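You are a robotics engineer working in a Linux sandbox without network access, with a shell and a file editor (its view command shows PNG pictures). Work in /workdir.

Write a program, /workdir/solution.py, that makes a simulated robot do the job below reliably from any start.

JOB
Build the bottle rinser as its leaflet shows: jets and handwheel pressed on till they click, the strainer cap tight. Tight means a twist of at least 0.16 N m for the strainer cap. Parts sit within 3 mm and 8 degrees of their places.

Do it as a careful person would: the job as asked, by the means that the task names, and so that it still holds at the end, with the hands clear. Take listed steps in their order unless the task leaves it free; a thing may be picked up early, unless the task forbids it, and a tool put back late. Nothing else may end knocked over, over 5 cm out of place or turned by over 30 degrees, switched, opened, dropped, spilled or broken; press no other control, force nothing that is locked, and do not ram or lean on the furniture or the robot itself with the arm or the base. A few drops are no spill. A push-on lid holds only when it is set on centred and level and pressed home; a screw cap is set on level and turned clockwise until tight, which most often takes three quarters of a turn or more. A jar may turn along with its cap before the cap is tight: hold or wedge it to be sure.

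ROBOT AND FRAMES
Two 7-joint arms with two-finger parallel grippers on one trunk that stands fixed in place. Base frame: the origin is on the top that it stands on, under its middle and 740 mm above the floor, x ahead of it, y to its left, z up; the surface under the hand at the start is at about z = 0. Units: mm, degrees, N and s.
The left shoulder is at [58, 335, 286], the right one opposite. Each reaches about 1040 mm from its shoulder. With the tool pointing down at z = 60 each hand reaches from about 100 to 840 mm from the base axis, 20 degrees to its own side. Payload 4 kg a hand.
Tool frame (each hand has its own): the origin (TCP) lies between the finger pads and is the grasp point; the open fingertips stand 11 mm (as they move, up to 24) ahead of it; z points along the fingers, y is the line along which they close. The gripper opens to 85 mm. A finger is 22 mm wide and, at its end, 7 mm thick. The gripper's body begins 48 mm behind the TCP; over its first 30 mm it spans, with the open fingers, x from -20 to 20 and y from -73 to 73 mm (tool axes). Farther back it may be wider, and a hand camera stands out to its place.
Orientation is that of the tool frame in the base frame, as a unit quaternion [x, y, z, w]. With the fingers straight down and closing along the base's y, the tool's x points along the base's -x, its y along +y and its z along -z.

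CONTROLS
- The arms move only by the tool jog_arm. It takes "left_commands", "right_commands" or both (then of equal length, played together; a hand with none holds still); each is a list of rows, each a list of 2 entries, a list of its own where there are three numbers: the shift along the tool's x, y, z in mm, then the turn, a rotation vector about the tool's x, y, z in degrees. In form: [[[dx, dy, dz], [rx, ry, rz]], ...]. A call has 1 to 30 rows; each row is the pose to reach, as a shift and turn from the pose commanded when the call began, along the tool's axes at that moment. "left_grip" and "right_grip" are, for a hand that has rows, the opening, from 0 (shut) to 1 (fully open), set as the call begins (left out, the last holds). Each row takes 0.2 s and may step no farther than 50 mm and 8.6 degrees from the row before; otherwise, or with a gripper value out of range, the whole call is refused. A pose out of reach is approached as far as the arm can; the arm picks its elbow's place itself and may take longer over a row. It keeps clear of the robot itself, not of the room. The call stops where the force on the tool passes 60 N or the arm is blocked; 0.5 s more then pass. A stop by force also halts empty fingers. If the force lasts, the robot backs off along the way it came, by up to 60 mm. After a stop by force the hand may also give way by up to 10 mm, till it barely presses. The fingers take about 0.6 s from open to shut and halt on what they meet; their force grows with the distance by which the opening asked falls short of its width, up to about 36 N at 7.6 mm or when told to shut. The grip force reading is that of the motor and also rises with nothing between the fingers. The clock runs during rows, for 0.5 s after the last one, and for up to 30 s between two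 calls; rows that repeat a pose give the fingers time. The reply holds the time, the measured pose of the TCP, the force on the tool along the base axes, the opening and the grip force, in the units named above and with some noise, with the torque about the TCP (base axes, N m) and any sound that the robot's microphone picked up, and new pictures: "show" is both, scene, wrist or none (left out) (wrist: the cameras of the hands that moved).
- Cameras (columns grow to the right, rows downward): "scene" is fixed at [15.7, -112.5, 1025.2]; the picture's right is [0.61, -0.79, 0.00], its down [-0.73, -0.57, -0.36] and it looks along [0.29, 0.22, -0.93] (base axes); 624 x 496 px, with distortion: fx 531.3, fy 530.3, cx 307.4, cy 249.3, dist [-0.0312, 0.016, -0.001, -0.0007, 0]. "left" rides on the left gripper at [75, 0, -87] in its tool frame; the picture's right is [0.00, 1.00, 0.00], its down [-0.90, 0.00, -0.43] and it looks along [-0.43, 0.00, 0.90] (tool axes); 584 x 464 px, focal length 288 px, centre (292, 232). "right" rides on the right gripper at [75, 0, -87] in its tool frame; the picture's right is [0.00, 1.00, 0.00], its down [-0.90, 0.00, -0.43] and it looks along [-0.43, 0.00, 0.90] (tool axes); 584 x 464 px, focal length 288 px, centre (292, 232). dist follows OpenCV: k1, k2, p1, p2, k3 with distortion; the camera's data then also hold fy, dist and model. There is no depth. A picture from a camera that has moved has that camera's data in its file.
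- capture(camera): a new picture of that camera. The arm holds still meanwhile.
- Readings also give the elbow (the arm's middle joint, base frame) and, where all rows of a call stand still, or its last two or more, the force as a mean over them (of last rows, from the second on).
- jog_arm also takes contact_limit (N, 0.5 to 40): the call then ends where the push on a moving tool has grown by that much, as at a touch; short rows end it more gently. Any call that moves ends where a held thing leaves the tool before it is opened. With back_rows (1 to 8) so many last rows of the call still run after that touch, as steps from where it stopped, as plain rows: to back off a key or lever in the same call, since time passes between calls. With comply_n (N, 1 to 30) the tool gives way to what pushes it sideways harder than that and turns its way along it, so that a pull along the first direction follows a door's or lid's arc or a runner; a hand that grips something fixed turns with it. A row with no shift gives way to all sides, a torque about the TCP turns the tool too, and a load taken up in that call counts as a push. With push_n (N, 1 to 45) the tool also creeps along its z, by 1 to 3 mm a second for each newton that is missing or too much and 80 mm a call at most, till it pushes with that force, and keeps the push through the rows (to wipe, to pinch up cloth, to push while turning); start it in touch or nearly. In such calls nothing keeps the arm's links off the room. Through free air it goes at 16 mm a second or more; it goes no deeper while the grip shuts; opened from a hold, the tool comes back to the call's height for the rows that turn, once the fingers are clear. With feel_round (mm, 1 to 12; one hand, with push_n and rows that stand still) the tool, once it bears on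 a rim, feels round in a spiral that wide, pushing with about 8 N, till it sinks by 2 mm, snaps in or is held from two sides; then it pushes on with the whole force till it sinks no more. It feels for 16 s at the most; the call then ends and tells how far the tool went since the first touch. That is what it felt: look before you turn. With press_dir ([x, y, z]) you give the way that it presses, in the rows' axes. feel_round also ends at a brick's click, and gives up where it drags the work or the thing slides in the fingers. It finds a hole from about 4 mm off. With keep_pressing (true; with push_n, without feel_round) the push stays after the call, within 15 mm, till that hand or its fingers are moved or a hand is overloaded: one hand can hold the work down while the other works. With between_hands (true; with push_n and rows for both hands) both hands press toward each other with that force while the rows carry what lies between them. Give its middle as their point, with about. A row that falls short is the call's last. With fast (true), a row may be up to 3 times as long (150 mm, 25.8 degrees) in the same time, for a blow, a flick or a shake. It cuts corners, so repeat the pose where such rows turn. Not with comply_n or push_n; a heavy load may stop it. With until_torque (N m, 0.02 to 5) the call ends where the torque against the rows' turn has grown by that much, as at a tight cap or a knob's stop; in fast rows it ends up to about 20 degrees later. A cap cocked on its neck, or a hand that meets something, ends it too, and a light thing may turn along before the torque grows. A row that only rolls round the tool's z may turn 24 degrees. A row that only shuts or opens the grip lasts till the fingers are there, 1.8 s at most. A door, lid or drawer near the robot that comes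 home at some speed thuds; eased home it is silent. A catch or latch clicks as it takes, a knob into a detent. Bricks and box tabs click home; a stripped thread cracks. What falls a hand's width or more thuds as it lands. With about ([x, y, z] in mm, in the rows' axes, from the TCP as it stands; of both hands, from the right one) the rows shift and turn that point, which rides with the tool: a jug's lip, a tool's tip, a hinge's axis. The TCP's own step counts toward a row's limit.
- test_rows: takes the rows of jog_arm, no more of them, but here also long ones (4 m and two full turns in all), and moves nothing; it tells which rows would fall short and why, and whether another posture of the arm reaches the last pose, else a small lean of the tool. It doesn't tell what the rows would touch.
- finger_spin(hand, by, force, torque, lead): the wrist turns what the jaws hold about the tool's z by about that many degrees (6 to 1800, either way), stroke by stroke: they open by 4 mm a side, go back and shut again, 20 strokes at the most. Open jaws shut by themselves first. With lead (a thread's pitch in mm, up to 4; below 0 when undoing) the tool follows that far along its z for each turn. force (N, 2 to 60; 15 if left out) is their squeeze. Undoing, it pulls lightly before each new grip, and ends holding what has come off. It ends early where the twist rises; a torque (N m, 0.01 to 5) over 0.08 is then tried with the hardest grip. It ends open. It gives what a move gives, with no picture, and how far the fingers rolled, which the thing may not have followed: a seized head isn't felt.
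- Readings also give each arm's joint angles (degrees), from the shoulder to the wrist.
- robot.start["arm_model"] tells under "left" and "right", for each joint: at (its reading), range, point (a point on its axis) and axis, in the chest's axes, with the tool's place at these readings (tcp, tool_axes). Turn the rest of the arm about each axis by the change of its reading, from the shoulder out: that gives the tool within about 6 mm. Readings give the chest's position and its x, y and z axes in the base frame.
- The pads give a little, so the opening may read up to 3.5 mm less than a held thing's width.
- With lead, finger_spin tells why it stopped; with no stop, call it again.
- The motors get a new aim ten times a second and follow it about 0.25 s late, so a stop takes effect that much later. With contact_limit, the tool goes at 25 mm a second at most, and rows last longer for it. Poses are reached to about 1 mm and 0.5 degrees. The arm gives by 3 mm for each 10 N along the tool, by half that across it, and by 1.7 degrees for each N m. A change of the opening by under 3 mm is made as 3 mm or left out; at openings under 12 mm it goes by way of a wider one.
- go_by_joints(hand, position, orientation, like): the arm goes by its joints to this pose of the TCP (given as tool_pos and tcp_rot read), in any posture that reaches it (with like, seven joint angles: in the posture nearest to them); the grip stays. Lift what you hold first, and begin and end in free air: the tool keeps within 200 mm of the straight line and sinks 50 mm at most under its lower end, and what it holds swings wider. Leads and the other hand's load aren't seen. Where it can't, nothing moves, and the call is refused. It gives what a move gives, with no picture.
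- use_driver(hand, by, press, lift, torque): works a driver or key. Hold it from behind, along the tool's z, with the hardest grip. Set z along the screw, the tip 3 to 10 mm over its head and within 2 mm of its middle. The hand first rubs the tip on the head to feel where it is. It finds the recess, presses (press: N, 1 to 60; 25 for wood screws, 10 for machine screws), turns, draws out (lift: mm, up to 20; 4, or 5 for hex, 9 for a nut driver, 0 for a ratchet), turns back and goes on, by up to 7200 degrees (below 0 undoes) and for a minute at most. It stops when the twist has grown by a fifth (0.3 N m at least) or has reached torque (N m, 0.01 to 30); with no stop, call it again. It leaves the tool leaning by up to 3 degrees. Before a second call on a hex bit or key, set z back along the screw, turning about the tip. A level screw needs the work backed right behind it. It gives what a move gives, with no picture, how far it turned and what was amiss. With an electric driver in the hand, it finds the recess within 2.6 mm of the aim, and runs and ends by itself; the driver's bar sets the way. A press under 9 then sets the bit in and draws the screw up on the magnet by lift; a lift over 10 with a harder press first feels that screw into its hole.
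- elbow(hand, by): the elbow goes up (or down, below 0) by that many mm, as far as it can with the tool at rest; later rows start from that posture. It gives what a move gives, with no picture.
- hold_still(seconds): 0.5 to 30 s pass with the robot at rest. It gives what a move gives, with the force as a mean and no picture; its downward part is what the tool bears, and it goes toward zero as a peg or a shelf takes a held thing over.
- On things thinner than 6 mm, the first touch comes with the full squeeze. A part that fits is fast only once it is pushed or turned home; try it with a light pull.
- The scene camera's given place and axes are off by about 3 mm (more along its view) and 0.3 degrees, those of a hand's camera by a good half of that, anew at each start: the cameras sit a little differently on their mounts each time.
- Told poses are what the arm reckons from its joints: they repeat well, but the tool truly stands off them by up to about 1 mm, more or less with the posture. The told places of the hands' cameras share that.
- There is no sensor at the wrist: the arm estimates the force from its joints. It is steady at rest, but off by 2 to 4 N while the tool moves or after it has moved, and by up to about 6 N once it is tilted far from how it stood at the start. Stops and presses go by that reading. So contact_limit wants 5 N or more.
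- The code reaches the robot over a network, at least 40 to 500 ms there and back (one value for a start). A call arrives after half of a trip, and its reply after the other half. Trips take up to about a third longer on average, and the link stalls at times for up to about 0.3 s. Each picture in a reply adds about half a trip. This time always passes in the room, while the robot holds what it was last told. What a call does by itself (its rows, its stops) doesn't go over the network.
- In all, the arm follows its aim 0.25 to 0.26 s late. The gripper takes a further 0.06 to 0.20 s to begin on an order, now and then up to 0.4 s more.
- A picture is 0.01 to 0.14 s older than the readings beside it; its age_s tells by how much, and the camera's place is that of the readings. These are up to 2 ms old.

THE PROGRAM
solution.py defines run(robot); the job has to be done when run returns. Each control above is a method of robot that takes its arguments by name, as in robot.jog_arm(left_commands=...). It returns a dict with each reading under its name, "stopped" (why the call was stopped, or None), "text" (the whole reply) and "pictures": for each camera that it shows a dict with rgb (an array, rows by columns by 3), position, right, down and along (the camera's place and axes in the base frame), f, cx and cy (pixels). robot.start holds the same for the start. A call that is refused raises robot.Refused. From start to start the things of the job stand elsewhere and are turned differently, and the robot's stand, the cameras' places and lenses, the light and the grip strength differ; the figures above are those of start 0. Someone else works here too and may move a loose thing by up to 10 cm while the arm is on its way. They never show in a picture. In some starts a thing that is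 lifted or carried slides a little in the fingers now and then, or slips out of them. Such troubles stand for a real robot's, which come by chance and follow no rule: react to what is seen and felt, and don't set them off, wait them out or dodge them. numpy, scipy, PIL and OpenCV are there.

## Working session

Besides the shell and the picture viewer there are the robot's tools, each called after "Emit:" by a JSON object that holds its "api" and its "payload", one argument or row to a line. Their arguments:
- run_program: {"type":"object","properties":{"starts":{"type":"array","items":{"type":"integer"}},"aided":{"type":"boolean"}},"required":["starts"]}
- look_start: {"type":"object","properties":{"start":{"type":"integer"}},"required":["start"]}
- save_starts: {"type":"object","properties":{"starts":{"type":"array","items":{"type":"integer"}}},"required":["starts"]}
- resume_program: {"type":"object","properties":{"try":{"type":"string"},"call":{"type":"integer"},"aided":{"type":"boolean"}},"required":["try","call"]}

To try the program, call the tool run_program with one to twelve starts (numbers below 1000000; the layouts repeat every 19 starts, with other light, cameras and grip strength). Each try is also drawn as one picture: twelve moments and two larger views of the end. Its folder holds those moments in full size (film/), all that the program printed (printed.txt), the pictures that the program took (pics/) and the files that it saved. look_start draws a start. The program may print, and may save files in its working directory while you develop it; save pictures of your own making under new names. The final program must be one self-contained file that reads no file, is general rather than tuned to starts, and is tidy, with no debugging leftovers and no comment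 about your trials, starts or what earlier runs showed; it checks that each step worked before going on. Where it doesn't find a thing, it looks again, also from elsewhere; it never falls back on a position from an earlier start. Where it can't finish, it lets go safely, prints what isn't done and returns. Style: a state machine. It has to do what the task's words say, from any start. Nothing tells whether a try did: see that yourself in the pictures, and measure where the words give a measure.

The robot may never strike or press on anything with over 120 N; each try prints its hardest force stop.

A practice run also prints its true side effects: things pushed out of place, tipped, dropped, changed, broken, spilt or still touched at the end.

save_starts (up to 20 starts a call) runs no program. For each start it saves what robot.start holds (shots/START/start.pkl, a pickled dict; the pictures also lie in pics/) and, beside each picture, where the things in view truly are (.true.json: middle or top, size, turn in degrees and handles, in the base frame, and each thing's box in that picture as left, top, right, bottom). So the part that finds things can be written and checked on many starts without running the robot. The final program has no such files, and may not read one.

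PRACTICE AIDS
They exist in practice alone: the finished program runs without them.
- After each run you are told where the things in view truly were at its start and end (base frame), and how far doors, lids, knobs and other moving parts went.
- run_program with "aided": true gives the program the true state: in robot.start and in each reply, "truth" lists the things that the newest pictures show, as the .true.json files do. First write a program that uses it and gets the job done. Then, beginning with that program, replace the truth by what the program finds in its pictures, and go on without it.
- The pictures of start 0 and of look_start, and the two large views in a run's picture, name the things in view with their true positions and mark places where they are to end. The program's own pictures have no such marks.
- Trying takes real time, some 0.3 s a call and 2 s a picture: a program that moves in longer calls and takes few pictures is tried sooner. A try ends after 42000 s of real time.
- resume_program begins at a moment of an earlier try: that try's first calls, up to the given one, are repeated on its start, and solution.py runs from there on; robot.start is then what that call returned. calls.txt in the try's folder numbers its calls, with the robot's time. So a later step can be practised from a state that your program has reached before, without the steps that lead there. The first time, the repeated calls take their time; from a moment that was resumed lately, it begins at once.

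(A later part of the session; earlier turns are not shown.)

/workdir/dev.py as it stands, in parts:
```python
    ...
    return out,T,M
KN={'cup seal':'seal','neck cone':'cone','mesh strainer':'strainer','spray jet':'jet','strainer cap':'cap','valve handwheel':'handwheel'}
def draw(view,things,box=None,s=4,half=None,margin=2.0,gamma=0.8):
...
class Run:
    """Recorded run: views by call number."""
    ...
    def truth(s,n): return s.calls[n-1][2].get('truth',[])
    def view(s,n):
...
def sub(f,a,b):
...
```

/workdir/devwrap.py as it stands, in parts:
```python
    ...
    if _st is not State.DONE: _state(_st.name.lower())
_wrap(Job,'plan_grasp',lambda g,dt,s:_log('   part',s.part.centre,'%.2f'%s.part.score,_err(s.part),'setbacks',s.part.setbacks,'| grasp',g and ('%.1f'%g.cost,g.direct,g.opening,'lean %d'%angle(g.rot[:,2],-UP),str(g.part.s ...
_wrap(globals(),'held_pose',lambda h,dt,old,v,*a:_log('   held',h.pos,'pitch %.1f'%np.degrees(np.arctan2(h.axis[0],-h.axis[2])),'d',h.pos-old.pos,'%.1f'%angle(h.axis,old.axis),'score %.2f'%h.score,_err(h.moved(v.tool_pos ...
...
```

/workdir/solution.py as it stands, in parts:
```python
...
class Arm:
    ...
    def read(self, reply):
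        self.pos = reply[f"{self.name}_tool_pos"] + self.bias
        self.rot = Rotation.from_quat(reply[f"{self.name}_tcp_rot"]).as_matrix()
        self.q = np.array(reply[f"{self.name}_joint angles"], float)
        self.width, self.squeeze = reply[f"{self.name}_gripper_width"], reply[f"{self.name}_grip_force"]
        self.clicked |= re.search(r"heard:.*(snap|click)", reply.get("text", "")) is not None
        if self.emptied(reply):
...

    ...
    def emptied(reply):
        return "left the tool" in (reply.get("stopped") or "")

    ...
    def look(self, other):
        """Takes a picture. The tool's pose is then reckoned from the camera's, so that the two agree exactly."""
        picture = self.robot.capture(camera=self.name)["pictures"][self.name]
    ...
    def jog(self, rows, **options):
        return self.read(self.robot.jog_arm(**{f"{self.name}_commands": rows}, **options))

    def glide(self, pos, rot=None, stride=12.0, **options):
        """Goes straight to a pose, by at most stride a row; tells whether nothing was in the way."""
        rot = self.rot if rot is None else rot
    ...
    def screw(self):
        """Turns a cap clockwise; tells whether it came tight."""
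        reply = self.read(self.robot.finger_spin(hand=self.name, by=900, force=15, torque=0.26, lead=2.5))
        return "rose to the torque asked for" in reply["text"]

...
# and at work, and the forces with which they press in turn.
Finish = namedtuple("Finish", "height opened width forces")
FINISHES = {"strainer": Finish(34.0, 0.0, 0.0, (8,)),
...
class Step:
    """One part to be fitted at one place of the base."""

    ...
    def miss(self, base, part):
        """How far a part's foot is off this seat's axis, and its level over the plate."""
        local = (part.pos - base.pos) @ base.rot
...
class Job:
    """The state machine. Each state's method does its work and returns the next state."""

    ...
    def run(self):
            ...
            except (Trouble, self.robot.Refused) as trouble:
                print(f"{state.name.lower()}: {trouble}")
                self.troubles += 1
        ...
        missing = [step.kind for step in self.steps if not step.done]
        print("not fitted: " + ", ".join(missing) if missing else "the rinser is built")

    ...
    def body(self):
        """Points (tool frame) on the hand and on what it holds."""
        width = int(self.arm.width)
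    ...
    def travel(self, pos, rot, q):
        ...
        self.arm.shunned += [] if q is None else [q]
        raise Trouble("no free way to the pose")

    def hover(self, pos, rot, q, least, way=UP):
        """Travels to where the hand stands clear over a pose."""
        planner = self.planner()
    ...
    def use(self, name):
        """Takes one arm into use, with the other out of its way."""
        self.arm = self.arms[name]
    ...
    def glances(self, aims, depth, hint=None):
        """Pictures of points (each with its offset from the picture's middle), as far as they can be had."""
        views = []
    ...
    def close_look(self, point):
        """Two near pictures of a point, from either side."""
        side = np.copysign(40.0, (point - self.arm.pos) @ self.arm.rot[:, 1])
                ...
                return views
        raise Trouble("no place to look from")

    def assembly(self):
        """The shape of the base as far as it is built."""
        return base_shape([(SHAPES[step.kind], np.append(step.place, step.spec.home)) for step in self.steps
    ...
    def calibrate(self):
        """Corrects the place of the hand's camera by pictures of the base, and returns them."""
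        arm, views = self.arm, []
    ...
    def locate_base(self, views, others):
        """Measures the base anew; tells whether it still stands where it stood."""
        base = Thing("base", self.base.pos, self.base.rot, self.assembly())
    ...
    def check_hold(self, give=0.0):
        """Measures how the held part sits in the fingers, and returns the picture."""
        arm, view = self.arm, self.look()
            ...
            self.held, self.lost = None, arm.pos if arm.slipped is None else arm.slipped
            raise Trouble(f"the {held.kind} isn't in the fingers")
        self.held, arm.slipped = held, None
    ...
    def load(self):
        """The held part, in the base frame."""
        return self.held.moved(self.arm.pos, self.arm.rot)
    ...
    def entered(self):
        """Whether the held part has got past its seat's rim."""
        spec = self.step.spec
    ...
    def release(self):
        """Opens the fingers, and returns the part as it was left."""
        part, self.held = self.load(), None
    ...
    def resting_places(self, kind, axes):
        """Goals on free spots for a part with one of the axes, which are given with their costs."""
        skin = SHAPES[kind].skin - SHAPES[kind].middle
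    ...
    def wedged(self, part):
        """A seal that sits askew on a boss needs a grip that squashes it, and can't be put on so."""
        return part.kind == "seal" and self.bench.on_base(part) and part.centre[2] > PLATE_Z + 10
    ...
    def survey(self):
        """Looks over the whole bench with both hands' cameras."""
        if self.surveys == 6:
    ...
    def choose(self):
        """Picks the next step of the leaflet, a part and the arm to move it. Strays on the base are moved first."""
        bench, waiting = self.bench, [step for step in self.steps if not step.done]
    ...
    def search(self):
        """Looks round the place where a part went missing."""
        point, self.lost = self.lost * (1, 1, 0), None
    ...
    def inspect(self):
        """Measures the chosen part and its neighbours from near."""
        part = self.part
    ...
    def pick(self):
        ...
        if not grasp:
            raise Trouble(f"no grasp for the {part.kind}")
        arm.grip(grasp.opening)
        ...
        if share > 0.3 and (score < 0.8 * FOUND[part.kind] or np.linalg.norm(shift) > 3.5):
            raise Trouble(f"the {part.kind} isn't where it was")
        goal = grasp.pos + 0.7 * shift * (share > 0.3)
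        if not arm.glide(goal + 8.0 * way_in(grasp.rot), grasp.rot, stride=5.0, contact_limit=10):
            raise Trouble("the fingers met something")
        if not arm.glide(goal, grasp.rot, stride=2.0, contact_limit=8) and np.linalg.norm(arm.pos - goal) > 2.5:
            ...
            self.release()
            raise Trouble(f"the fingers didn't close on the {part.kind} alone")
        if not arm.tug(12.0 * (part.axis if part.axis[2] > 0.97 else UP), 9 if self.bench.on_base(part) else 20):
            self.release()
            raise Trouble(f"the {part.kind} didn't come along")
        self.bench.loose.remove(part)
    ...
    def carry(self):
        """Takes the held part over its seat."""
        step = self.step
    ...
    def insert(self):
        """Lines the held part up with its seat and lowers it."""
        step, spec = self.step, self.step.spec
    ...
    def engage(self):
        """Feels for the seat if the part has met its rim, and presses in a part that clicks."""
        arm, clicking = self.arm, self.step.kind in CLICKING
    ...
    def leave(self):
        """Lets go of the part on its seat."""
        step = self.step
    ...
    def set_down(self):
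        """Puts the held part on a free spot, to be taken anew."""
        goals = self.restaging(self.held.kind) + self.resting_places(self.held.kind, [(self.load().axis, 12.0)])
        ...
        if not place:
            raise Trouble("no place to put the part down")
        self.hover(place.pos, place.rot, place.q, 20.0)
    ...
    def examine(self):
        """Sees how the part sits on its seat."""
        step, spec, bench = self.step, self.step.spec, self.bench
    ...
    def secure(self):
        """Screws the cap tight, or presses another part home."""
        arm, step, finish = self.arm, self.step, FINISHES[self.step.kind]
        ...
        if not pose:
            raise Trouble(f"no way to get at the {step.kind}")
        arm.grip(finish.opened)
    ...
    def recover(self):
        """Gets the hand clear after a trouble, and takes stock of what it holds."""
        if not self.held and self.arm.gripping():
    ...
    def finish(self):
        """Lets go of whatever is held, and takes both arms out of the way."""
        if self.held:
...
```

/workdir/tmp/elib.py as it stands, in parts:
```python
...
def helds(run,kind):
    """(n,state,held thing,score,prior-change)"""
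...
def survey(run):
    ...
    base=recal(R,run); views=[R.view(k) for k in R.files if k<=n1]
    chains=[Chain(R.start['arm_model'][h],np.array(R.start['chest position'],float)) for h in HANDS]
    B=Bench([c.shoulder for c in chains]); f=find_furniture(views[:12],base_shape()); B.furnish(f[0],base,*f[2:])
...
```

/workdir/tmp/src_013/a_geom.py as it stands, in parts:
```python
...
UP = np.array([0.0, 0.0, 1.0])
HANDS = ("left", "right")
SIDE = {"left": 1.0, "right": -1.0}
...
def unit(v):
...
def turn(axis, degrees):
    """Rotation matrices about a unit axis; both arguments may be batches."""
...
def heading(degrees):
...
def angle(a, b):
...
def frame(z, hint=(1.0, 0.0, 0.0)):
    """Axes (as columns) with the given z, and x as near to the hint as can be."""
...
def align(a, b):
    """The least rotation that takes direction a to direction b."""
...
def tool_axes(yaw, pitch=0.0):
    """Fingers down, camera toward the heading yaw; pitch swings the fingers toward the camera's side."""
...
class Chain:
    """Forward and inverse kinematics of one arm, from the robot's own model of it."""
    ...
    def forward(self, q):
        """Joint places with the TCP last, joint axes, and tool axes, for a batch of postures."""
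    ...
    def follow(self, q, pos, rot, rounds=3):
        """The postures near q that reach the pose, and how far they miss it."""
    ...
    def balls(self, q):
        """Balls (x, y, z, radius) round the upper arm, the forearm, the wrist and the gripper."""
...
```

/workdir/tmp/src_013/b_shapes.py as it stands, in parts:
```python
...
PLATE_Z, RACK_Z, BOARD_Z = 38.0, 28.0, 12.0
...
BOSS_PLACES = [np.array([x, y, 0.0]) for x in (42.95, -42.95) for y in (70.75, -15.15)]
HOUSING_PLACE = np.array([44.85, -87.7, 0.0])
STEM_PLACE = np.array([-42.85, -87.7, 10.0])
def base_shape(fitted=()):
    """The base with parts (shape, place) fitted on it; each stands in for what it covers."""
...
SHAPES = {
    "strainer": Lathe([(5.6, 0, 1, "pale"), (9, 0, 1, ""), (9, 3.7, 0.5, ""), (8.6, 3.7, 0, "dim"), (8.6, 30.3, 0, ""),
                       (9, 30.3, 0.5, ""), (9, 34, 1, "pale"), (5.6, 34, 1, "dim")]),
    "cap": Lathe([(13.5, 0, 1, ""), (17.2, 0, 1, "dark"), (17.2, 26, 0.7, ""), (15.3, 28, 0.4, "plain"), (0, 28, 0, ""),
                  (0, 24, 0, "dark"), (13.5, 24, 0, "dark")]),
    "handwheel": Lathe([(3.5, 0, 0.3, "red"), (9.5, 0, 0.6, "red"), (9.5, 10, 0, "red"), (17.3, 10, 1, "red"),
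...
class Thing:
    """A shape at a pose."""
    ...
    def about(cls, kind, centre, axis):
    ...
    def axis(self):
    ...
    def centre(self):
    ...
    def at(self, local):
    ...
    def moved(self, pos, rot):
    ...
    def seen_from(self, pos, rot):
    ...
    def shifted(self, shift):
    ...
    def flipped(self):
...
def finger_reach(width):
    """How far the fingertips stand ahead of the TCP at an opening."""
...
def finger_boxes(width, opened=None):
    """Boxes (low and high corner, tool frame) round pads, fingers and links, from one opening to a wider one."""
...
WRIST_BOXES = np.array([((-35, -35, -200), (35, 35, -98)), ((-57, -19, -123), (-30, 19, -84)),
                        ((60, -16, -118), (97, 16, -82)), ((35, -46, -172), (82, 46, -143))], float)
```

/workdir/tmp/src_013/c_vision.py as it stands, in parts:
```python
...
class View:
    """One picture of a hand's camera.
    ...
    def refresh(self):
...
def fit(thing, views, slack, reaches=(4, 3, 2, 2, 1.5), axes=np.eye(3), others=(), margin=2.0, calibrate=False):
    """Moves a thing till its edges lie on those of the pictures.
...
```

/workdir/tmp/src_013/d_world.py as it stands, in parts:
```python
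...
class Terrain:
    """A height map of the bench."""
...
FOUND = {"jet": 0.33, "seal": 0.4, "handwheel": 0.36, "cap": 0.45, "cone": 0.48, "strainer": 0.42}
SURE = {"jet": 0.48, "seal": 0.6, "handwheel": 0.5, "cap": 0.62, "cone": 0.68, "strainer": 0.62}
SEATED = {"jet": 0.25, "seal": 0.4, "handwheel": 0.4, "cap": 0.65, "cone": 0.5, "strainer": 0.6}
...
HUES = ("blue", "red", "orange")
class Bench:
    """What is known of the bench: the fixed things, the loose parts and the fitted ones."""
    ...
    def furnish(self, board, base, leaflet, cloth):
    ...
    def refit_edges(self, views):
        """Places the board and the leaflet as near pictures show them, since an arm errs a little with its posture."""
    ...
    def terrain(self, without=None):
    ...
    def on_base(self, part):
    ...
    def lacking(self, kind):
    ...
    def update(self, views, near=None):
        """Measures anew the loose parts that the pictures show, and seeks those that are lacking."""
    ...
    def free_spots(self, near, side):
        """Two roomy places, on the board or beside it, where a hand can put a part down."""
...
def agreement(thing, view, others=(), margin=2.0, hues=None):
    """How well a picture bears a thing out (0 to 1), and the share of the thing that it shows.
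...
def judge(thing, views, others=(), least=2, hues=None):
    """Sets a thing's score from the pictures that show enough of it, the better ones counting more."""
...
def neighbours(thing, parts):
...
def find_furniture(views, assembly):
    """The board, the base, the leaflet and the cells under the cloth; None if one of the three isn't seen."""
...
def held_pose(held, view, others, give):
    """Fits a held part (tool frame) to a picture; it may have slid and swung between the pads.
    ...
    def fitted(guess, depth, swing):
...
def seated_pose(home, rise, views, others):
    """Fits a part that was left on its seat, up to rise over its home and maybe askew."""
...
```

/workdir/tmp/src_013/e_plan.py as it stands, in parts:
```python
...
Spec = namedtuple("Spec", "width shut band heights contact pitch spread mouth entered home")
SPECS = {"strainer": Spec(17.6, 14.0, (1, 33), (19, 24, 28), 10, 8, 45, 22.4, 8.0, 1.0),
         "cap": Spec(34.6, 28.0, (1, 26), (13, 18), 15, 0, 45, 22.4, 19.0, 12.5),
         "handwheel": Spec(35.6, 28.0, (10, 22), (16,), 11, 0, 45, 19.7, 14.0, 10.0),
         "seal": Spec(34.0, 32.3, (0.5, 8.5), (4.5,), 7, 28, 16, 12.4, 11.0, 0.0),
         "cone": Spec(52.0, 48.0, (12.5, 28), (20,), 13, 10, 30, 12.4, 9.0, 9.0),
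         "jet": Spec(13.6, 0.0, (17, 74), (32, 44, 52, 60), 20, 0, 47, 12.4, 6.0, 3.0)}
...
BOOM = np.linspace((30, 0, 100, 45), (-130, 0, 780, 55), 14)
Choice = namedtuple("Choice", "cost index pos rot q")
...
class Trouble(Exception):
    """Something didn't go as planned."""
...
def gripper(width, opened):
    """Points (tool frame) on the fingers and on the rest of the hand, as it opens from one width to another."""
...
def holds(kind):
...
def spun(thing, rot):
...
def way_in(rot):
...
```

```bash
cd /workdir && cat > tmp/au.py <<'E'
from dev import *
for name in ('013_start4','013_start7','013_start18','013_start3'):
    R=Run(name); lines=open(R.dir+'/log.txt').read().split('\n')
    first=[int(l.split()[0]) for l in lines if re.search('PICK \w+ jet',l)][0]
    out=[]
    for l in lines:
        m=re.search(r'^ *(\d+).* base True \[(.*?)\] yaw (\S+)',l)
        if not m or int(m[1])<first: continue
        n=int(m[1])
        if R.calls[n-1][0]!='capture' or len(out)>=14: continue
        v=R.view(n); b=Thing('base',np.array(m[2].split(),float),turn(UP,float(m[3])))
        tr=[t for t in R.truth(n) if KN.get(t['name'])=='cone']
        row=[]
        for p in BOSS_PLACES:
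            c=Thing('cone',b.at(p+9*UP),np.eye(3))
            s,sh=agreement(c,v,hues=HUES)
            d=min([np.linalg.norm(c.centre-t['centre']) for t in tr]+[99])
            row.append('%.2f/%.1f%s'%(s,sh,'!' if d>5 else ' '))
        out.append('%d %s'%(n,' '.join(row)))
    print(name); print('\n'.join(out))
E
python3 - < tmp/au.py 2>&1 | grep -v Warn
```

```text
013_start4
425 0.62/0.2  0.00/0.0  0.90/0.5  0.00/0.0 
438 0.27/0.2  0.00/0.0  0.89/0.6  0.00/0.0 
447 0.08/0.2! 0.00/0.0  0.82/0.8  0.55/0.2 
456 0.41/0.1! 0.00/0.0  0.94/0.4  0.00/0.0 
465 0.10/0.2! 0.00/0.0  0.82/0.8  0.58/0.2 
530 0.39/0.2! 0.00/0.0  0.89/0.6  0.44/0.1 
540 0.51/0.2! 0.00/0.0  0.85/0.6  0.57/0.1 
543 0.45/0.1! 0.00/0.0  0.87/0.3  0.43/0.1 
546 0.29/0.2! 0.00/0.0  0.84/0.7  0.00/0.0 
558 0.26/0.2! 0.00/0.0  0.51/0.7  0.00/0.0 
610 0.35/0.2! 0.00/0.0  0.82/0.7  0.67/0.2 
620 0.34/0.2! 0.00/0.0  0.88/0.7  0.59/0.2 
636 0.16/1.0! 0.77/0.6  0.67/1.0  0.73/1.0 
640 0.08/1.0! 0.74/0.3  0.92/0.0  0.71/0.4 
013_start7
491 0.32/0.2  0.00/0.0  0.00/0.0  0.00/0.0 
508 0.20/1.0! 0.75/0.2  0.79/1.0  0.49/0.2 
574 0.00/1.0! 0.90/0.6  0.83/1.0  0.27/0.2 
589 0.08/1.0! 0.77/0.8  0.78/1.0  0.73/0.4 
649 0.02/0.9! 0.50/0.2  0.84/0.8  0.00/0.0 
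658 0.00/0.8! 0.18/0.2  0.85/0.9  0.00/0.0 
674 0.15/1.0! 0.79/1.0  0.86/1.0  0.81/0.8 
678 0.03/1.0! 0.65/1.0  0.73/0.6  0.76/1.0 
690 0.11/1.0! 0.62/1.0  0.72/0.7  0.69/1.0 
707 0.00/1.0! 0.00/0.0  0.72/1.0  0.54/0.4 
013_start18
478 0.50/0.2  0.00/0.0  0.83/0.7  0.57/0.2 
487 0.61/0.2  0.00/0.0  0.80/0.6  0.51/0.2 
503 0.76/1.0  0.76/0.6  0.71/1.0  0.75/1.0 
507 0.54/1.0  0.84/0.6  0.74/1.0  0.00/0.0 
518 0.80/1.0  0.92/0.2  0.73/0.9  0.88/0.6 
535 0.80/0.1  0.00/0.0  0.53/0.2  0.00/0.0 
550 0.76/1.0  0.91/0.4  0.69/1.0  0.74/0.3 
610 0.32/0.8  0.50/0.2  0.71/1.0  0.92/0.4 
627 0.69/1.0  0.81/1.0  0.72/0.7  0.76/1.0 
646 0.67/1.0  0.72/1.0  0.30/1.0  0.64/1.0 
661 0.50/0.1  0.65/1.0  0.74/0.5  0.80/1.0 
665 0.00/0.0  0.63/0.7  0.82/0.4  0.63/1.0 
678 0.42/0.1  0.65/1.0  0.62/0.6  0.81/1.0 
013_start3
443 0.70/0.9  0.75/1.0  0.80/0.1  0.60/1.0 
458 0.75/1.0  0.91/1.0  0.86/0.5  0.77/1.0 
475 0.00/0.0  0.00/0.0  0.44/0.2  0.00/0.0 
490 0.61/1.0  0.35/0.0  0.84/1.0  0.92/0.4 
494 0.70/1.0  0.90/1.0  0.52/1.0  0.86/0.3 
508 0.64/1.0  0.91/1.0  0.68/1.0  0.90/0.9 
650 0.53/1.0  0.49/0.5  0.38/1.0  0.77/1.0 
668 0.58/1.0  0.85/0.5  0.80/1.0  0.88/1.0 
672 0.82/1.0  0.90/1.0  0.47/1.0  0.83/1.0 
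685 0.63/1.0  0.92/1.0  0.77/1.0  0.78/1.0 
```

```bash
cd /workdir
cat src/c_vision.py
```

```text
# ---------------------------------------------------------------- seeing

# Mixes of the logarithms of red, green and blue in which the edges of each kind show best.
PLAIN_MIX = np.array([(0.33, 0.33, 0.33), (0.3, 0.3, -0.6), (0.6, -0.6, 0.0)], np.float32)
MIXES = {"seal": np.array([(0.07, 0.07, 0.07), (-0.7, 0.0, 0.7), (0.0, 0.0, 0.0)], np.float32),
         "handwheel": np.array([(0.07, 0.07, 0.07), (0.8, -0.8, 0.0), (0.0, 0.0, 0.0)], np.float32),
         "board": np.array([(0.0, 0.0, 0.0), (0.4, 0.4, -0.8), (0.0, 0.0, 0.0)], np.float32)}


def sample(image, uv):
    uv = np.asarray(uv, np.float32)
    flat = uv.reshape(-1, uv.shape[-2], 2)
    values = cv2.remap(image, flat[..., 0], flat[..., 1], cv2.INTER_LINEAR, borderMode=cv2.BORDER_REPLICATE)
    return values.reshape(uv.shape[:-1] + image.shape[2:])


def square(size):
    return np.ones((size, size), np.uint8)


class View:
    """One picture of a hand's camera.

    mount is that camera's shared correction (shift and turn); balls (x, y, z, radius) stand for the robot's body.
    """

    def __init__(self, picture, mount, tool_pos, tool_rot, width, balls=()):
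        rgb = np.asarray(picture["rgb"], np.float32)[..., :3]
        self.log = cv2.GaussianBlur(np.log(rgb + 12.0), (0, 0), 0.7)
        self.size = np.array(rgb.shape[1::-1])
        self.f, self.principal = picture["f"], np.array([picture["cx"], picture["cy"]]) - 0.5
        self.told_pos = np.array(picture["position"], float)
        self.told_rot = Rotation.from_matrix(np.stack([picture[k] for k in ("right", "down", "along")], 1)).as_matrix()
        self.mount, self.tool_pos, self.tool_rot = mount, tool_pos, tool_rot
        self.boxes = finger_boxes(width)
        self.refresh()
        self.free_depth = np.full(rgb.shape[:2], 5000, np.uint16)
        for ball in sorted(balls, key=lambda ball: -(ball[:3] - self.pos) @ self.rot[:, 2]):
            ray = ball[:3] - self.pos
            rim = ball[:3] + ball[3] * heading(np.arange(0.0, 360.0, 30.0)) @ frame(unit(ray)).T
            if ((rim - self.pos) @ self.rot[:, 2]).min() > 20:
                cv2.fillConvexPoly(self.free_depth, self.project(rim).astype(np.int32), int(np.linalg.norm(ray)))

    def refresh(self):
        self.pos = self.told_pos + self.told_rot @ self.mount[:3]
        self.rot = self.told_rot @ Rotation.from_rotvec(self.mount[3:]).as_matrix()

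    def project(self, points):
        local = (points - self.pos) @ self.rot
        return self.principal + self.f * local[..., :2] / np.maximum(local[..., 2:], 1e-3)

    def rays(self, uv):
        flat = (np.asarray(uv, float) - self.principal) / self.f
        return np.concatenate([flat, np.ones_like(flat[..., :1])], -1) @ self.rot.T

    def on_level(self, uv, z):
        """Where pixels' rays meet a level; far away for those that don't."""
        rays = self.rays(uv)
        return self.pos + rays * ((self.pos[2] - z) / np.maximum(-rays[..., 2:], 1e-3))

    def shows(self, points, margin=2.0):
        """Which points lie in the picture and not behind the gripper or the robot's body."""
        uv = self.project(points)
        col, row = uv.clip(0, self.size - 1).astype(int).T
        eye = (self.pos - self.tool_pos) @ self.tool_rot
        slope = 1.0 / ((points - self.pos) @ self.tool_rot + 1e-9)[:, None]
        low, high = (self.boxes[:, 0] - margin - eye) * slope, (self.boxes[:, 1] + margin - eye) * slope
        enter, leave = np.minimum(low, high).max(2), np.maximum(low, high).min(2)
        hidden = ((enter < leave) & (enter < 1) & (leave > 0)).any(1)
        hidden |= self.free_depth[row, col] < np.linalg.norm(points - self.pos, axis=1)
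        return ~hidden & (uv > 2).all(1) & (uv < self.size - 3).all(1)

    @functools.lru_cache(maxsize=72)
    def colour(self, name):
        """A map, from 0 to 1, of where the picture has a colour."""
        red, green, blue = np.moveaxis(self.log, 2, 0)
        light = (red + green + blue) / 3
        tint = np.maximum(np.abs(red - green) * 1.3, np.abs((red + green) / 2 - blue))
        usual = np.percentile(light[::8, ::8], 70)
        lead = {"blue": lambda: blue - red - 0.45,
                "red": lambda: np.minimum(red - green - 0.5, 0.6 * (red - green) - (green - blue) - 0.1),
                "orange": lambda: np.minimum(red - green - 0.33, green - blue - 0.3 * (red - green)),
                "yellow": lambda: np.minimum(green - blue - 0.42, 0.36 - (red - green)),
                "dark": lambda: usual - 0.45 - light,
                "plain": lambda: np.minimum(np.minimum(usual - 0.2 - light, 0.5 - tint),
                                            0.2 - cv2.morphologyEx(light, cv2.MORPH_GRADIENT, square(3))),
                "pale": lambda: np.minimum(0.5 - tint, light - cv2.erode(light, square(11)) - 0.25),
                "dim": lambda: cv2.dilate(light, square(25)) - light - 0.2,
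                "grey": lambda: np.minimum(0.55 - tint, usual + 0.2 - light),
                "white": lambda: np.minimum(0.5 - tint, light - usual + 0.7)}[name]()
        return np.clip(0.5 + lead / 0.2, 0, 1).astype(np.float32)

    @functools.lru_cache(maxsize=28)
    def grain(self, kind):
        """The edges' directions as doubled angles, in vectors whose length tends to 1 for a clear edge."""
        mixed = self.log @ MIXES.get(kind, PLAIN_MIX).T
        du, dv = (cv2.Sobel(mixed, cv2.CV_32F, *order, scale=0.125) for order in ((1, 0), (0, 1)))
        uu, vv, uv = (du * du).sum(2), (dv * dv).sum(2), (du * dv).sum(2)
        return np.dstack([uu - vv, 2 * uv]) / (uu + vv + 0.03 ** 2)[..., None]

    def trace(self, thing, others=(), margin=2.0):
        """A thing's edges in the picture (points, pixels, normals, weights), and the share of them that shows."""
        points, tangents, weights = thing.outline(self.pos)[:3]
        keep = self.shows(points, margin)
        for other in others:
            keep &= ~other.hides(points, self.pos)
        points, tangents = points[keep], tangents[keep]
        uv = self.project(points)
        normals = unit(self.project(points + 0.1 * tangents) - uv)[:, ::-1] * (1, -1)
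        return points, uv, normals, weights[keep], weights[keep].sum() / max(weights.sum(), 1e-6)

    def edges(self, kind, uv, normals, reach):
        """Seeks an edge along each normal: its distance in pixels, and how clear it is."""
        steps = np.arange(-reach - 1.0, reach + 1.1, 0.5)
        lines = uv[:, None] + steps[:, None] * normals[:, None]
        across = normals[:, None, ::-1] * (1, -1)
        profile = sum(sample(self.log, lines + shift * across) for shift in (-1, 0, 1)) / 3
        profile = profile @ MIXES.get(kind, PLAIN_MIX).T
        slope = np.linalg.norm(profile[:, 2:] - profile[:, :-2], axis=2)
        before, here, after = slope[:, :-2], slope[:, 1:-1], slope[:, 2:]
        merit = ((here >= before) & (here > after)) * np.sqrt(here) * np.exp(-0.8 * (steps[2:-2] / reach) ** 2)
        rows, best = np.arange(len(uv)), merit.argmax(1)
        before, here, after = before[rows, best], here[rows, best], after[rows, best]
        offset = steps[2:-2][best] + 0.25 * (before - after) / np.minimum(before - 2 * here + after, -1e-6)
        found = merit[rows, best] > 0
        return offset * found, found * here ** 2 / (here ** 2 + 0.03 ** 2)


def fit(thing, views, slack, reaches=(4, 3, 2, 2, 1.5), axes=np.eye(3), others=(), margin=2.0, calibrate=False):
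    """Moves a thing till its edges lie on those of the pictures.

    slack is how far it may be expected to shift along and turn about the given axes (mm, degrees).
    With calibrate, the mount of the pictures' camera is corrected as well.
    """
    thing = thing.shifted(0.0)
    scale = np.array([1, 1, 1] + [np.pi / 180] * 3)
    prior = 1.0 / np.concatenate([np.array(slack) * scale, np.array([2, 2, 3, 0.25, 0.25, 0.25]) * scale]) ** 2
    count = 12 if calibrate else 6
    moved = np.zeros(12)
    for reach in reaches:
        rows, misses, trust = [], [], []
        for view in views:
            points, uv, normals, weights, _ = view.trace(thing, others, margin)
            if len(points) < 8:
                continue
            offset, clear = view.edges(thing.kind, uv, normals, reach)
            local = (points - view.pos) @ view.rot
            lean = -np.sum(normals * local[:, :2], 1, keepdims=True) / local[:, 2:]
            pull = np.hstack([normals, lean]) * view.f / local[:, 2:]
            world = pull @ view.rot.T
            rows.append(np.hstack([world @ axes, np.cross(points - thing.centre, world) @ axes,
                                   -pull, -np.cross(local, pull)])[:, :count])
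            misses.append(offset)
            trust.append(weights * clear)
        if not rows:
            break
        rows, misses, trust = map(np.concatenate, (rows, misses, trust))
        if calibrate:
            moved[6:] = views[0].mount
        step = np.zeros(count)
        for spread in (reach, reach / 2, reach / 3):
            weighted = rows.T * trust / (1 + ((misses - rows @ step) / spread) ** 2) ** 2
            step = np.linalg.solve(weighted @ rows + np.diag(prior[:count]),
                                   weighted @ misses - (prior * moved)[:count])
        moved[:count] += step
        spin = Rotation.from_rotvec(axes @ step[3:6]).as_matrix()
        centre = thing.centre
        thing.pos, thing.rot = centre + axes @ step[:3] + spin @ (thing.pos - centre), spin @ thing.rot
        if calibrate:
            views[0].mount += step[6:]
            for view in views:
                view.refresh()
    return thing
```

```bash
cd /workdir && cat > tmp/ed1.py <<'E'
from dev import sub
# ---- planning
sub('e','''"jet": Spec(13.6, 0.0, (17, 74), (32, 44, 52, 60), 20, 0, 47, 12.4, 6.0, 3.0)}
RELEASE = 9.0''','''"jet": Spec(13.6, 0.0, (17, 74), (30, 36, 58, 62), 20, 0, 25, 12.4, 4.4, 3.0)}
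# How much wider the fingers open to let go of a part, and how wide they open while a jet changes hands.
RELEASE, HANDOVER = 9.0, 42.0''')
sub('e','''    """Ways to hold a part, in groups of one pitch and height.

    A group gives the part's axes and the places of its foot (tool frame), their costs, and the cost of putting it in so.
    """''','''    """Ways to hold a part, in groups: pitch, height, the part's axes and the places of its foot (tool frame), costs."""''')
sub('e','''        slant = ((pitch - spec.pitch) / spec.spread) ** 2 + 0.5 * (pitch < -20) + 6.0 * (pitch > 75)
''','')
sub('e','''            groups.append((rot, feet[good], cost[good], slant))
    return groups
''','''            groups.append((pitch, height, rot, feet[good], cost[good]))
    return groups


def for_seating(kind, pitch, height):
    """The cost of a hold for putting a part on its seat. A jet goes in well only when it is held by its top."""
    spec = SPECS[kind]
    if pitch < -60 or kind == "jet" and (abs(pitch) > 30 or height < 50):
        return np.inf
    return ((pitch - spec.pitch) / spec.spread) ** 2 + 0.5 * (pitch < -20) + 6.0 * (pitch > 75)


def for_passing(kind, pitch, height):
    return 1.5 if kind == "jet" and abs(pitch) >= 60 and height < 50 else np.inf


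def for_moving(kind, pitch, height):
    return 0.1 * min(for_seating(kind, pitch, height), 5.0)


def taking(held):
    """The pose (in the holding tool's frame) at which the other hand can take a held jet by its top, or None."""
    width = SPECS["jet"].width
    rot = frame(-held.axis, UP)
    points = np.concatenate(gripper(width, HANDOVER))[:, None] @ rot.T
    low, high = np.moveaxis(np.concatenate([finger_boxes(width, HANDOVER), WRIST_BOXES]), 1, 0)
    for height in range(48, 63, 2):
        pos = held.at((0, 0, height + finger_reach(width)))
        if not ((pos + points > low - 6) & (pos + points < high + 6)).all(2).any():
            return Choice(0.2 * (height - 48), None, pos, rot, None)
    return None
''')
sub('e','''    def grips(self, part, opening, direct, noise):''','''    def grips(self, part, opening, purpose, noise):''')
sub('e','''        for axes, feet, costs, slant in holds(part.kind):
            rots = spun(part, axes)
            for rot in rots[(rots[:, 2, 2] < -0.25) & (np.abs(rots[:, 2, 1]) < 0.8)]:''','''        for pitch, height, axes, feet, costs in holds(part.kind):
            rots, bias = spun(part, axes), purpose(part.kind, pitch, height)
            for rot in rots[(rots[:, 2, 2] < -0.25) & (np.abs(rots[:, 2, 1]) < 0.8) & (bias < np.inf)]:''')
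sub('e','''abs(rot[2, 1]) + slant * (1.0 if direct else 0.1) + noise()''','''abs(rot[2, 1]) + bias + noise()''')
sub('e','''    def grasp(self, part, goals, direct, noise):
        """The best grasp of a part from which it can be brought to one of the goals, or None."""
        width, found, placings = SPECS[part.kind].width, [], {}''','''    def grasp(self, part, purpose, onward, noise):
        """The best grasp of a part for a purpose, or None. onward(held) chooses the pose that is to follow."""
        width, found, placings = SPECS[part.kind].width, [], {}''')
sub('e','''width + 2 * gap, direct, noise)''','''width + 2 * gap, purpose, noise)''')
sub('e','''placings[key] = self.placing(helds[i], goals)''','''placings[key] = onward(helds[i])''')
sub('e','''best.q, width + 2 * gap, direct))''','''best.q, width + 2 * gap, purpose))''')
sub('e','''"cost part pos rot q opening direct")''','''"cost part pos rot q opening purpose")''')
# ---- world
sub('d','''        self.unseen = 42.0
''','''        self.unseen = 42.0
        for maps in (View.colour, View.grain, cue):
            maps.cache_clear()
''')
sub('d','''    options += [Thing.about(home.kind, home.centre + (rise - 3) * UP + 3 * way, unit(UP + 0.3 * way))
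                for way in heading(np.arange(0.0, 360.0, 60.0))]
''','''    for way in heading(np.arange(0.0, 360.0, 45.0)):
        if home.kind == "jet":
            options += [Thing("jet", home.pos + 3.5 * UP, frame(unit(UP + lean * way))) for lean in (0.07, 0.15)]
        else:
            options.append(Thing.about(home.kind, home.centre + (rise - 3) * UP + 3 * way, unit(UP + 0.3 * way)))
''')
E
python3 - < tmp/ed1.py
cat > src/f_task.py <<'E'


# ---------------------------------------------------------------- moving

class Arm:
    """One arm with its gripper, its camera and the part that it holds (in the tool's frame)."""

    STILL = [[0.0, 0.0, 0.0], [0.0, 0.0, 0.0]]
    # How far the joints give (radians for each N mm), and the tool along its own axes (mm for each N).
    JOINT_GIVE = np.repeat((0.845e-6, 1.96e-6), (4, 3))
    TOOL_GIVE = np.array([0.11, 0.11, 0.3])

    def __init__(self, robot, name):
        self.robot, self.name, self.side = robot, name, SIDE[name]
        self.chain = Chain(robot.start["arm_model"][name], np.array(robot.start["chest position"], float))
        self.rest = np.array([330.0, 430.0 * self.side, 300.0])
        self.mount, self.calibrated = np.zeros(6), False
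        self.camera_poses, self.bias = [], np.zeros(3)
        self.held = None
        # Postures to which no way was found.
        self.shunned = []
        # Whether a click has been heard, and where the hand was when it felt something leave it.
        self.clicked, self.slipped = False, None
        self.read(robot.start)

    def read(self, reply):
        self.pos = reply[f"{self.name}_tool_pos"] + self.bias
        self.rot = Rotation.from_quat(reply[f"{self.name}_tcp_rot"]).as_matrix()
        self.q = np.array(reply[f"{self.name}_joint angles"], float)
        self.force = np.array(reply[f"{self.name}_ft_force"], float)
        self.width, self.squeeze = reply[f"{self.name}_gripper_width"], reply[f"{self.name}_grip_force"]
        self.clicked |= re.search(r"heard:.*(snap|click)", reply.get("text", "")) is not None
        if self.emptied(reply):
            self.slipped = self.pos
        return reply

    @staticmethod
    def emptied(reply):
        return "left the tool" in (reply.get("stopped") or "")

    def gripping(self):
        return self.squeeze > 0.6 and self.width > 5

    def column(self):
        return np.linspace((*self.chain.shoulder[:2], 40, 55), (*self.chain.shoulder[:2], 340, 55), 7)

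    def body(self):
        """Points (tool frame) on the hand and on what it holds."""
        width = int(self.width)
        load = [self.held.at(self.held.shape.skin[::9])] if self.held else []
        return np.concatenate([*gripper(width, width), *load])

    def load(self):
        """The held part, in the base frame."""
        return self.held.moved(self.pos, self.rot)

    def give(self):
        """How far the tool yields to a force, as a matrix in mm for each N."""
        places, axes, _ = self.chain.forward(self.q)
        levers = np.cross(axes[0], places[0, 7] - places[0, :7])
        return levers.T * self.JOINT_GIVE @ levers + self.rot * self.TOOL_GIVE @ self.rot.T

    def look(self, other):
        """Takes a picture. The tool's pose is then reckoned from the camera's, so that the two agree exactly."""
        picture = self.robot.capture(camera=self.name)["pictures"][self.name]
        axes = np.stack([picture[key] for key in ("right", "down", "along")], 1)
        told = self.pos - self.bias
        self.camera_poses.append(self.rot.T @ np.column_stack([axes, picture["position"] - told]))
        camera = np.mean(self.camera_poses, 0)
        rot = Rotation.from_matrix(axes @ camera[:, :3].T).as_matrix()
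        self.pos = picture["position"] - rot @ camera[:, 3]
        self.bias = self.pos - told
        limbs = other.chain.balls(other.q)[0][:Chain.LINKS if other.held else None]
        body = np.concatenate([BOOM, self.column(), other.column(), limbs])
        return View(picture, self.mount, self.pos, rot, self.width, body)

    def jog(self, rows, **options):
        return self.read(self.robot.jog_arm(**{f"{self.name}_commands": rows}, **options))

    def glide(self, pos, rot=None, stride=12.0, **options):
        """Goes straight to a pose, by at most stride a row; tells whether nothing was in the way."""
        rot = self.rot if rot is None else rot
        for _ in range(3):
            shift, twist = (pos - self.pos) @ self.rot, np.degrees(Rotation.from_matrix(self.rot.T @ rot).as_rotvec())
            count = min(30, int(max(np.linalg.norm(shift) / stride, np.linalg.norm(twist) / 4)) + 1)
            shares = np.arange(1, count + 1) / count
            reply = self.jog([[(share * shift).tolist(), (share * twist).tolist()] for share in shares], **options)
            if not self.emptied(reply):
                break
        return not reply["stopped"]

    def carrying(self, goal):
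        """The tool's pose that has the held part at a goal, with the least turn."""
        rot = align(self.load().axis, goal.axis) @ self.rot
        return goal.pos - rot @ self.held.pos, rot

    def tug(self, shift, limit):
        """Lifts what is held, and tells whether it came; if it resists, the hand goes back."""
        start = self.pos
        came = self.glide(start + shift, stride=3.0, contact_limit=limit)
        if not came:
            self.glide(start, stride=3.0)
        return came

    def swing(self, pos, rot, q):
        self.bias = np.zeros(3)
        reply = self.read(self.robot.go_by_joints(hand=self.name, position=pos.tolist(), like=q.tolist(),
                                                  orientation=Rotation.from_matrix(rot).as_quat().tolist()))
        if reply["stopped"]:
            raise Trouble(reply["stopped"])

    def grip(self, opening):
        if self.emptied(self.jog([self.STILL], **{f"{self.name}_grip": float(np.clip(opening / 85.0, 0, 1))})):
            self.jog([self.STILL] * 4)

    def hold(self, part):
        """Notes a part (base frame) as held; the pads have centred it between them."""
        held = part.seen_from(self.pos, self.rot)
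        self.held = Thing.about(part.kind, held.centre * (1, 0, 1), unit(held.axis * (1, 0, 1)))
        self.slipped = None

    def release(self):
        """Opens the fingers, and returns the part as it was left."""
        part, self.held = self.load(), None
        self.grip(max(self.width, SPECS[part.kind].width) + RELEASE)
        return part

    def push(self, force, way=-UP, rock=0.0, **options):
        """Presses, rocking by some degrees, and then takes the arm's aim back out of the work."""
        turns = rock * heading(np.arange(0.0, 720.0, 72.0)) @ self.rot if rock else np.zeros((6, 3))
        self.jog([[self.STILL[0], twist] for twist in turns.tolist()] + [self.STILL] * 2,
                 push_n=force, press_dir=(way @ self.rot).tolist(), **options)
        self.glide(self.pos + self.give() @ (self.force - self.force.clip(-2.5, 2.5)), stride=6.0)

    def press(self, forces, depth, pin=None):
        """Presses down with one force after the other, till something clicks or the hand has sunk by depth.

        A part that has its pin (at that place) in a bore is pressed so that the yielding arm puts no side load on it.
        """
        floor = self.pos[2] - depth
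        for count, force in enumerate(forces):
            if self.clicked or count and self.pos[2] < floor:
                break
            if pin is None:
                self.push(force)
            else:
                self.push(force, -unit(self.give() @ UP), 2.0 * (count > 0), about=((pin - self.pos) @ self.rot).tolist())

    def screw(self):
        """Turns a cap clockwise; tells whether it came tight."""
        reply = self.read(self.robot.finger_spin(hand=self.name, by=900, force=15, torque=0.26, lead=2.5))
        return "rose to the torque asked for" in reply["text"]


# ---------------------------------------------------------------- the job

LEAFLET = ([("strainer", HOUSING_PLACE), ("cap", HOUSING_PLACE), ("handwheel", STEM_PLACE)]
           + [(kind, place) for kind in ("seal", "cone", "jet") for place in BOSS_PLACES])
CLICKING = ("handwheel", "jet")
REVERSIBLE = ("seal", "strainer")
STATIONS = ((390, 470), (230, 370), (390, 260), (200, 170), (390, 60), (220, 0))
# How a part on its seat is worked home: the height on it to which the fingertips go, their opening on the way there
# and at work, and the forces with which they press in turn.
Finish = namedtuple("Finish", "height opened width forces")
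FINISHES = {"strainer": Finish(34.0, 0.0, 0.0, (8,)),
            "cap": Finish(11.0, 47.0, 34.6, ()),
            "handwheel": Finish(22.0, 0.0, 0.0, (30, 38, 45)),
            "seal": Finish(9.0, 23.0, 23.0, (32, 39, 45)),
            "cone": Finish(28.0, 41.0, 41.0, (8,)),
            "jet": Finish(48.0, 40.0, 13.6, (30, 38, 45))}
# How often a part is worked on its seat before it is taken off again, and how far it may slide in the fingers then.
PRESSES, SLIDE = 4, 14.0

State = enum.Enum("State", "SURVEY CHOOSE SEARCH INSPECT PICK CARRY OFFER TAKE INSERT ENGAGE LEAVE SET_DOWN EXAMINE "
                           "SECURE RECOVER FINISH DONE")


class Step:
    """One part to be fitted at one place of the base."""

    def __init__(self, kind, place):
        self.kind, self.place, self.spec = kind, place[:2], SPECS[kind]
        self.tries = self.presses = 0
        self.fastened = self.done = False

    def seat(self, base, level):
        return Thing(self.kind, base.at((*self.place, level)), np.eye(3))

    def miss(self, base, part):
        """How far a part's foot is off this seat's axis, and its level over the plate."""
        local = (part.pos - base.pos) @ base.rot
        return np.linalg.norm(local[:2] - self.place), local[2]

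    def bears(self, base, part):
        """Whether a part sits on this seat well enough to be worked home."""
        offset, level = self.miss(base, part)
        return part.kind == self.kind and offset < 4 and level < self.spec.mouth + 6 and angle(part.axis, UP) < 20


class Job:
    """The state machine. Each state's method does its work and returns the next state."""

    def __init__(self, robot):
        self.robot = robot
        self.arms = {name: Arm(robot, name) for name in HANDS}
        self.arm = self.arms["left"]
        self.bench = Bench([arm.chain.shoulder for arm in self.arms.values()])
        self.steps = [Step(kind, place) for kind, place in LEAFLET]
        self.step = self.part = self.lost = self.base = None
        self.surveys = self.troubles = self.snags = 0
        self.outdated = True

    def run(self):
        state = State.SURVEY
        while state is not State.DONE:
            try:
                state = getattr(self, state.name.lower())()
            except (Trouble, self.robot.Refused) as trouble:
                print(f"{state.name.lower()}: {trouble}")
                self.troubles += 1
                state = State.DONE if state is State.FINISH else State.RECOVER if self.troubles < 60 else State.FINISH
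        missing = [step.kind for step in self.waiting()]
        print("not fitted: " + ", ".join(missing) if missing else "the rinser is built")

    # ------------------------------------------------------------ shared moves

    @property
    def other(self):
        return self.arms["left" if self.arm.name == "right" else "right"]

    def waiting(self):
        return [step for step in self.steps if not step.done]

    def planner(self, without=None, firm=None):
        return Planner(self.arm, self.other, self.bench.terrain(without), self.bench.unseen, firm)

    def look(self):
        return self.arm.look(self.other)

    def travel(self, pos, rot, q):
        arm, planner, banned = self.arm, self.planner(), []
        while q is not None and len(banned) < 7:
            route = planner.route(arm.body(), q, banned)
            if route is None:
                break
            places, _, axes = arm.chain.forward(route)
            places[-1, 7], axes[-1] = pos, rot
            for leg in range(1, len(route)):
                try:
                    arm.swing(places[leg, 7], axes[leg], route[leg])
                except self.robot.Refused:
                    banned.append(route[leg - 1:leg + 1])
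                    break
            else:
                return
            # Rows get the hand out of corners from which the joints find no way.
            path = arm.pos + np.linspace(15.0, 90.0, 6)[:, None] * unit(arm.rest + 150.0 * UP - arm.pos)
            if len(banned) % 2 == 0 and planner.clears(arm.body(), path, arm.rot[None], 6, 10).all():
                arm.glide(path[-1])
        arm.shunned += [] if q is None else [q]
        raise Trouble("no free way to the pose")

    def hover(self, pos, rot, q, least, way=UP):
        """Travels to where the hand stands clear over a pose."""
        planner = self.planner()
        above = pos + way * planner.lift(self.arm.body(), pos, rot, least, way)
        self.travel(above, rot, planner.shifted(q, above, rot))

    def rise(self, least=20.0):
        """Draws the hand up, clear of everything."""
        arm = self.arm
        way = UP if arm.held else way_in(arm.rot)
        arm.glide(arm.pos + way * self.planner().lift(arm.body(), arm.pos, arm.rot, least, way), stride=8.0)

    def park(self):
        arm = self.arm
        if np.linalg.norm(arm.pos - arm.rest) > 10:
            rot = tool_axes(90.0 * arm.side)
            self.travel(arm.rest, rot, self.planner().posture(arm.rest, rot)[0])

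    def use(self, name):
        """Takes one arm into use, with the other out of its way."""
        self.arm = self.arms[name]
        self.arm = self.other
        self.park()
        self.arm = self.other

    def part_hands(self):
        """After a handover, made or not, draws the empty hand away and leaves the other one in use."""
        if self.other.held:
            self.arm = self.other
        empty = self.other
        if np.linalg.norm(empty.pos - self.arm.pos) < 170:
            empty.grip(HANDOVER)
            empty.glide(empty.pos - 150.0 * empty.rot[:, 2], stride=8.0)
            self.arm.grip(0.0)
        if self.arm.held:
            self.use(self.arm.name)

    def glances(self, aims, depth, hint=None):
        """Pictures of points (each with its offset from the picture's middle), as far as they can be had."""
        views = []
        for point, side in aims:
            pose = self.planner().vantage(point, depth, side, self.arm.rot if hint is None else hint)
            if pose:
                self.travel(pose.pos, pose.rot, pose.q)
                views.append(self.look())
        return views

    def close_look(self, point):
        """Two near pictures of a point, from either side."""
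        side = np.copysign(40.0, (point - self.arm.pos) @ self.arm.rot[:, 1])
        for depth in (95.0, 150.0):
            views = self.glances([(point, side), (point, -side)], depth)
            if len(views) == 2:
                return views
        raise Trouble("no place to look from")

    def assembly(self):
        """The shape of the base as far as it is built."""
        return base_shape([(SHAPES[step.kind], np.append(step.place, step.spec.home)) for step in self.steps
                           if step.done and step.kind not in ("strainer", "jet")])

    def calibrate(self):
        """Corrects the place of the hand's camera by pictures of the base, and returns them."""
        arm, views = self.arm, []
        for yaw, pitch in ((0, 0), (90, 0), (150, -20), (30, -30), (-70, 0)):
            rot = tool_axes(yaw * arm.side, pitch)
            pos = self.base.pos - rot @ (30.0, 0.0, 120.0)
            pose = self.planner().choose(pos[None], rot[None], np.zeros(1), gripper(85, 85))
            if pose:
                self.travel(pose.pos, pose.rot, pose.q)
                views.append(self.look())
        self.base = fit(self.base, views, (20, 20, 3, 0.05, 0.05, 5), (6, 6, 4, 4, 3, 3, 2, 2, 2, 2), calibrate=True)
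        arm.calibrated = True
        return views

    def locate_base(self, views, others):
        """Measures the base anew; tells whether it still stands where it stood."""
        jets = [part for part in self.bench.fitted.values() if part.kind == "jet"]
        base, others = Thing("base", self.base.pos, self.base.rot, self.assembly()), [*others, *jets]
        base = fit(base, views, (3, 3, 1.5, 0.15, 0.15, 1), (5, 4, 3, 2, 2, 1.5), others=others)
        base.score = np.mean([agreement(base, view, others)[0] for view in views])
        self.outdated = base.score < 0.2 or np.linalg.norm(base.pos - self.bench.base.pos) > 6
        if self.outdated:
            return False
        self.base = base
        # A cone lies loose until a jet holds it; one that doesn't show any more has to be seen to again.
        for step in self.steps:
            if step.done and step.kind == "cone" and all(step.miss(base, jet)[0] > 20 for jet in jets):
                looks = [agreement(step.seat(base, step.spec.home), view, others, hues=HUES) for view in views]
                step.done = max((score for score, share in looks if share > 0.75), default=1.0) > 0.26
        return True

    def check_hold(self, give=0.0):
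        """Measures how the held part sits in the fingers, and returns the picture."""
        arm, view = self.arm, self.look()
        held = held_pose(arm.held, view, [self.bench.terrain()], give)
        if not arm.gripping() and not (held.kind == "seal" and held.score > 0.33):
            arm.held, self.lost = None, arm.pos if arm.slipped is None else arm.slipped
            raise Trouble(f"the {held.kind} isn't in the fingers")
        arm.held, arm.slipped = held, None
        return view

    def lower(self, level, **options):
        """Moves the held part straight to a level over its seat."""
        self.arm.glide(*self.arm.carrying(self.step.seat(self.base, level)), **options)

    def entered(self):
        """Whether the held part has got past its seat's rim."""
        spec = self.step.spec
        offset, level = self.step.miss(self.base, self.arm.load())
        return offset < 6 and level < (spec.mouth + spec.entered) / 2 + 1

    def put_back(self, part):
        part.score, part.setbacks = SURE[part.kind], self.part.setbacks
        self.bench.loose.append(part)

    def resting_places(self, kind, axes):
        """Goals on free spots for a part with one of the axes, which are given with their costs."""
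        skin = SHAPES[kind].skin - SHAPES[kind].middle
        return [(Thing.about(kind, spot + (lift - (skin @ frame(axis)[2]).min()) * UP, axis), cost + 0.4 * lift)
                for spot in self.bench.free_spots(self.arm.pos, self.arm.side) for axis, cost in axes for lift in (0.5, 8)]

    def restaging(self, kind):
        """Goals from which a part can be taken anew: standing if it can stand, or else as nearly lying as can be."""
        slopes = ((-0.085, 5.0), (0.5, 9.0)) if kind == "jet" else ((0.0, 5.0),)
        lying = [(unit(way + slope * UP), cost) for way in heading(np.arange(0.0, 360.0, 60.0)) for slope, cost in slopes]
        return self.resting_places(kind, lying + [(UP, 0.0)] * (kind != "jet"))

    def wedged(self, part):
        """A seal that sits askew on a boss needs a grip that squashes it, and can't be put on so."""
        return part.kind == "seal" and self.bench.on_base(part) and part.centre[2] > PLATE_Z + 10

    def plan_grasp(self):
        part, step = self.part, self.step
        random = np.random.default_rng(part.setbacks)
        firm = Terrain(self.bench.fixed, self.bench.fitted.values()) if part.setbacks >= 4 else None
        planner = self.planner(part, firm)
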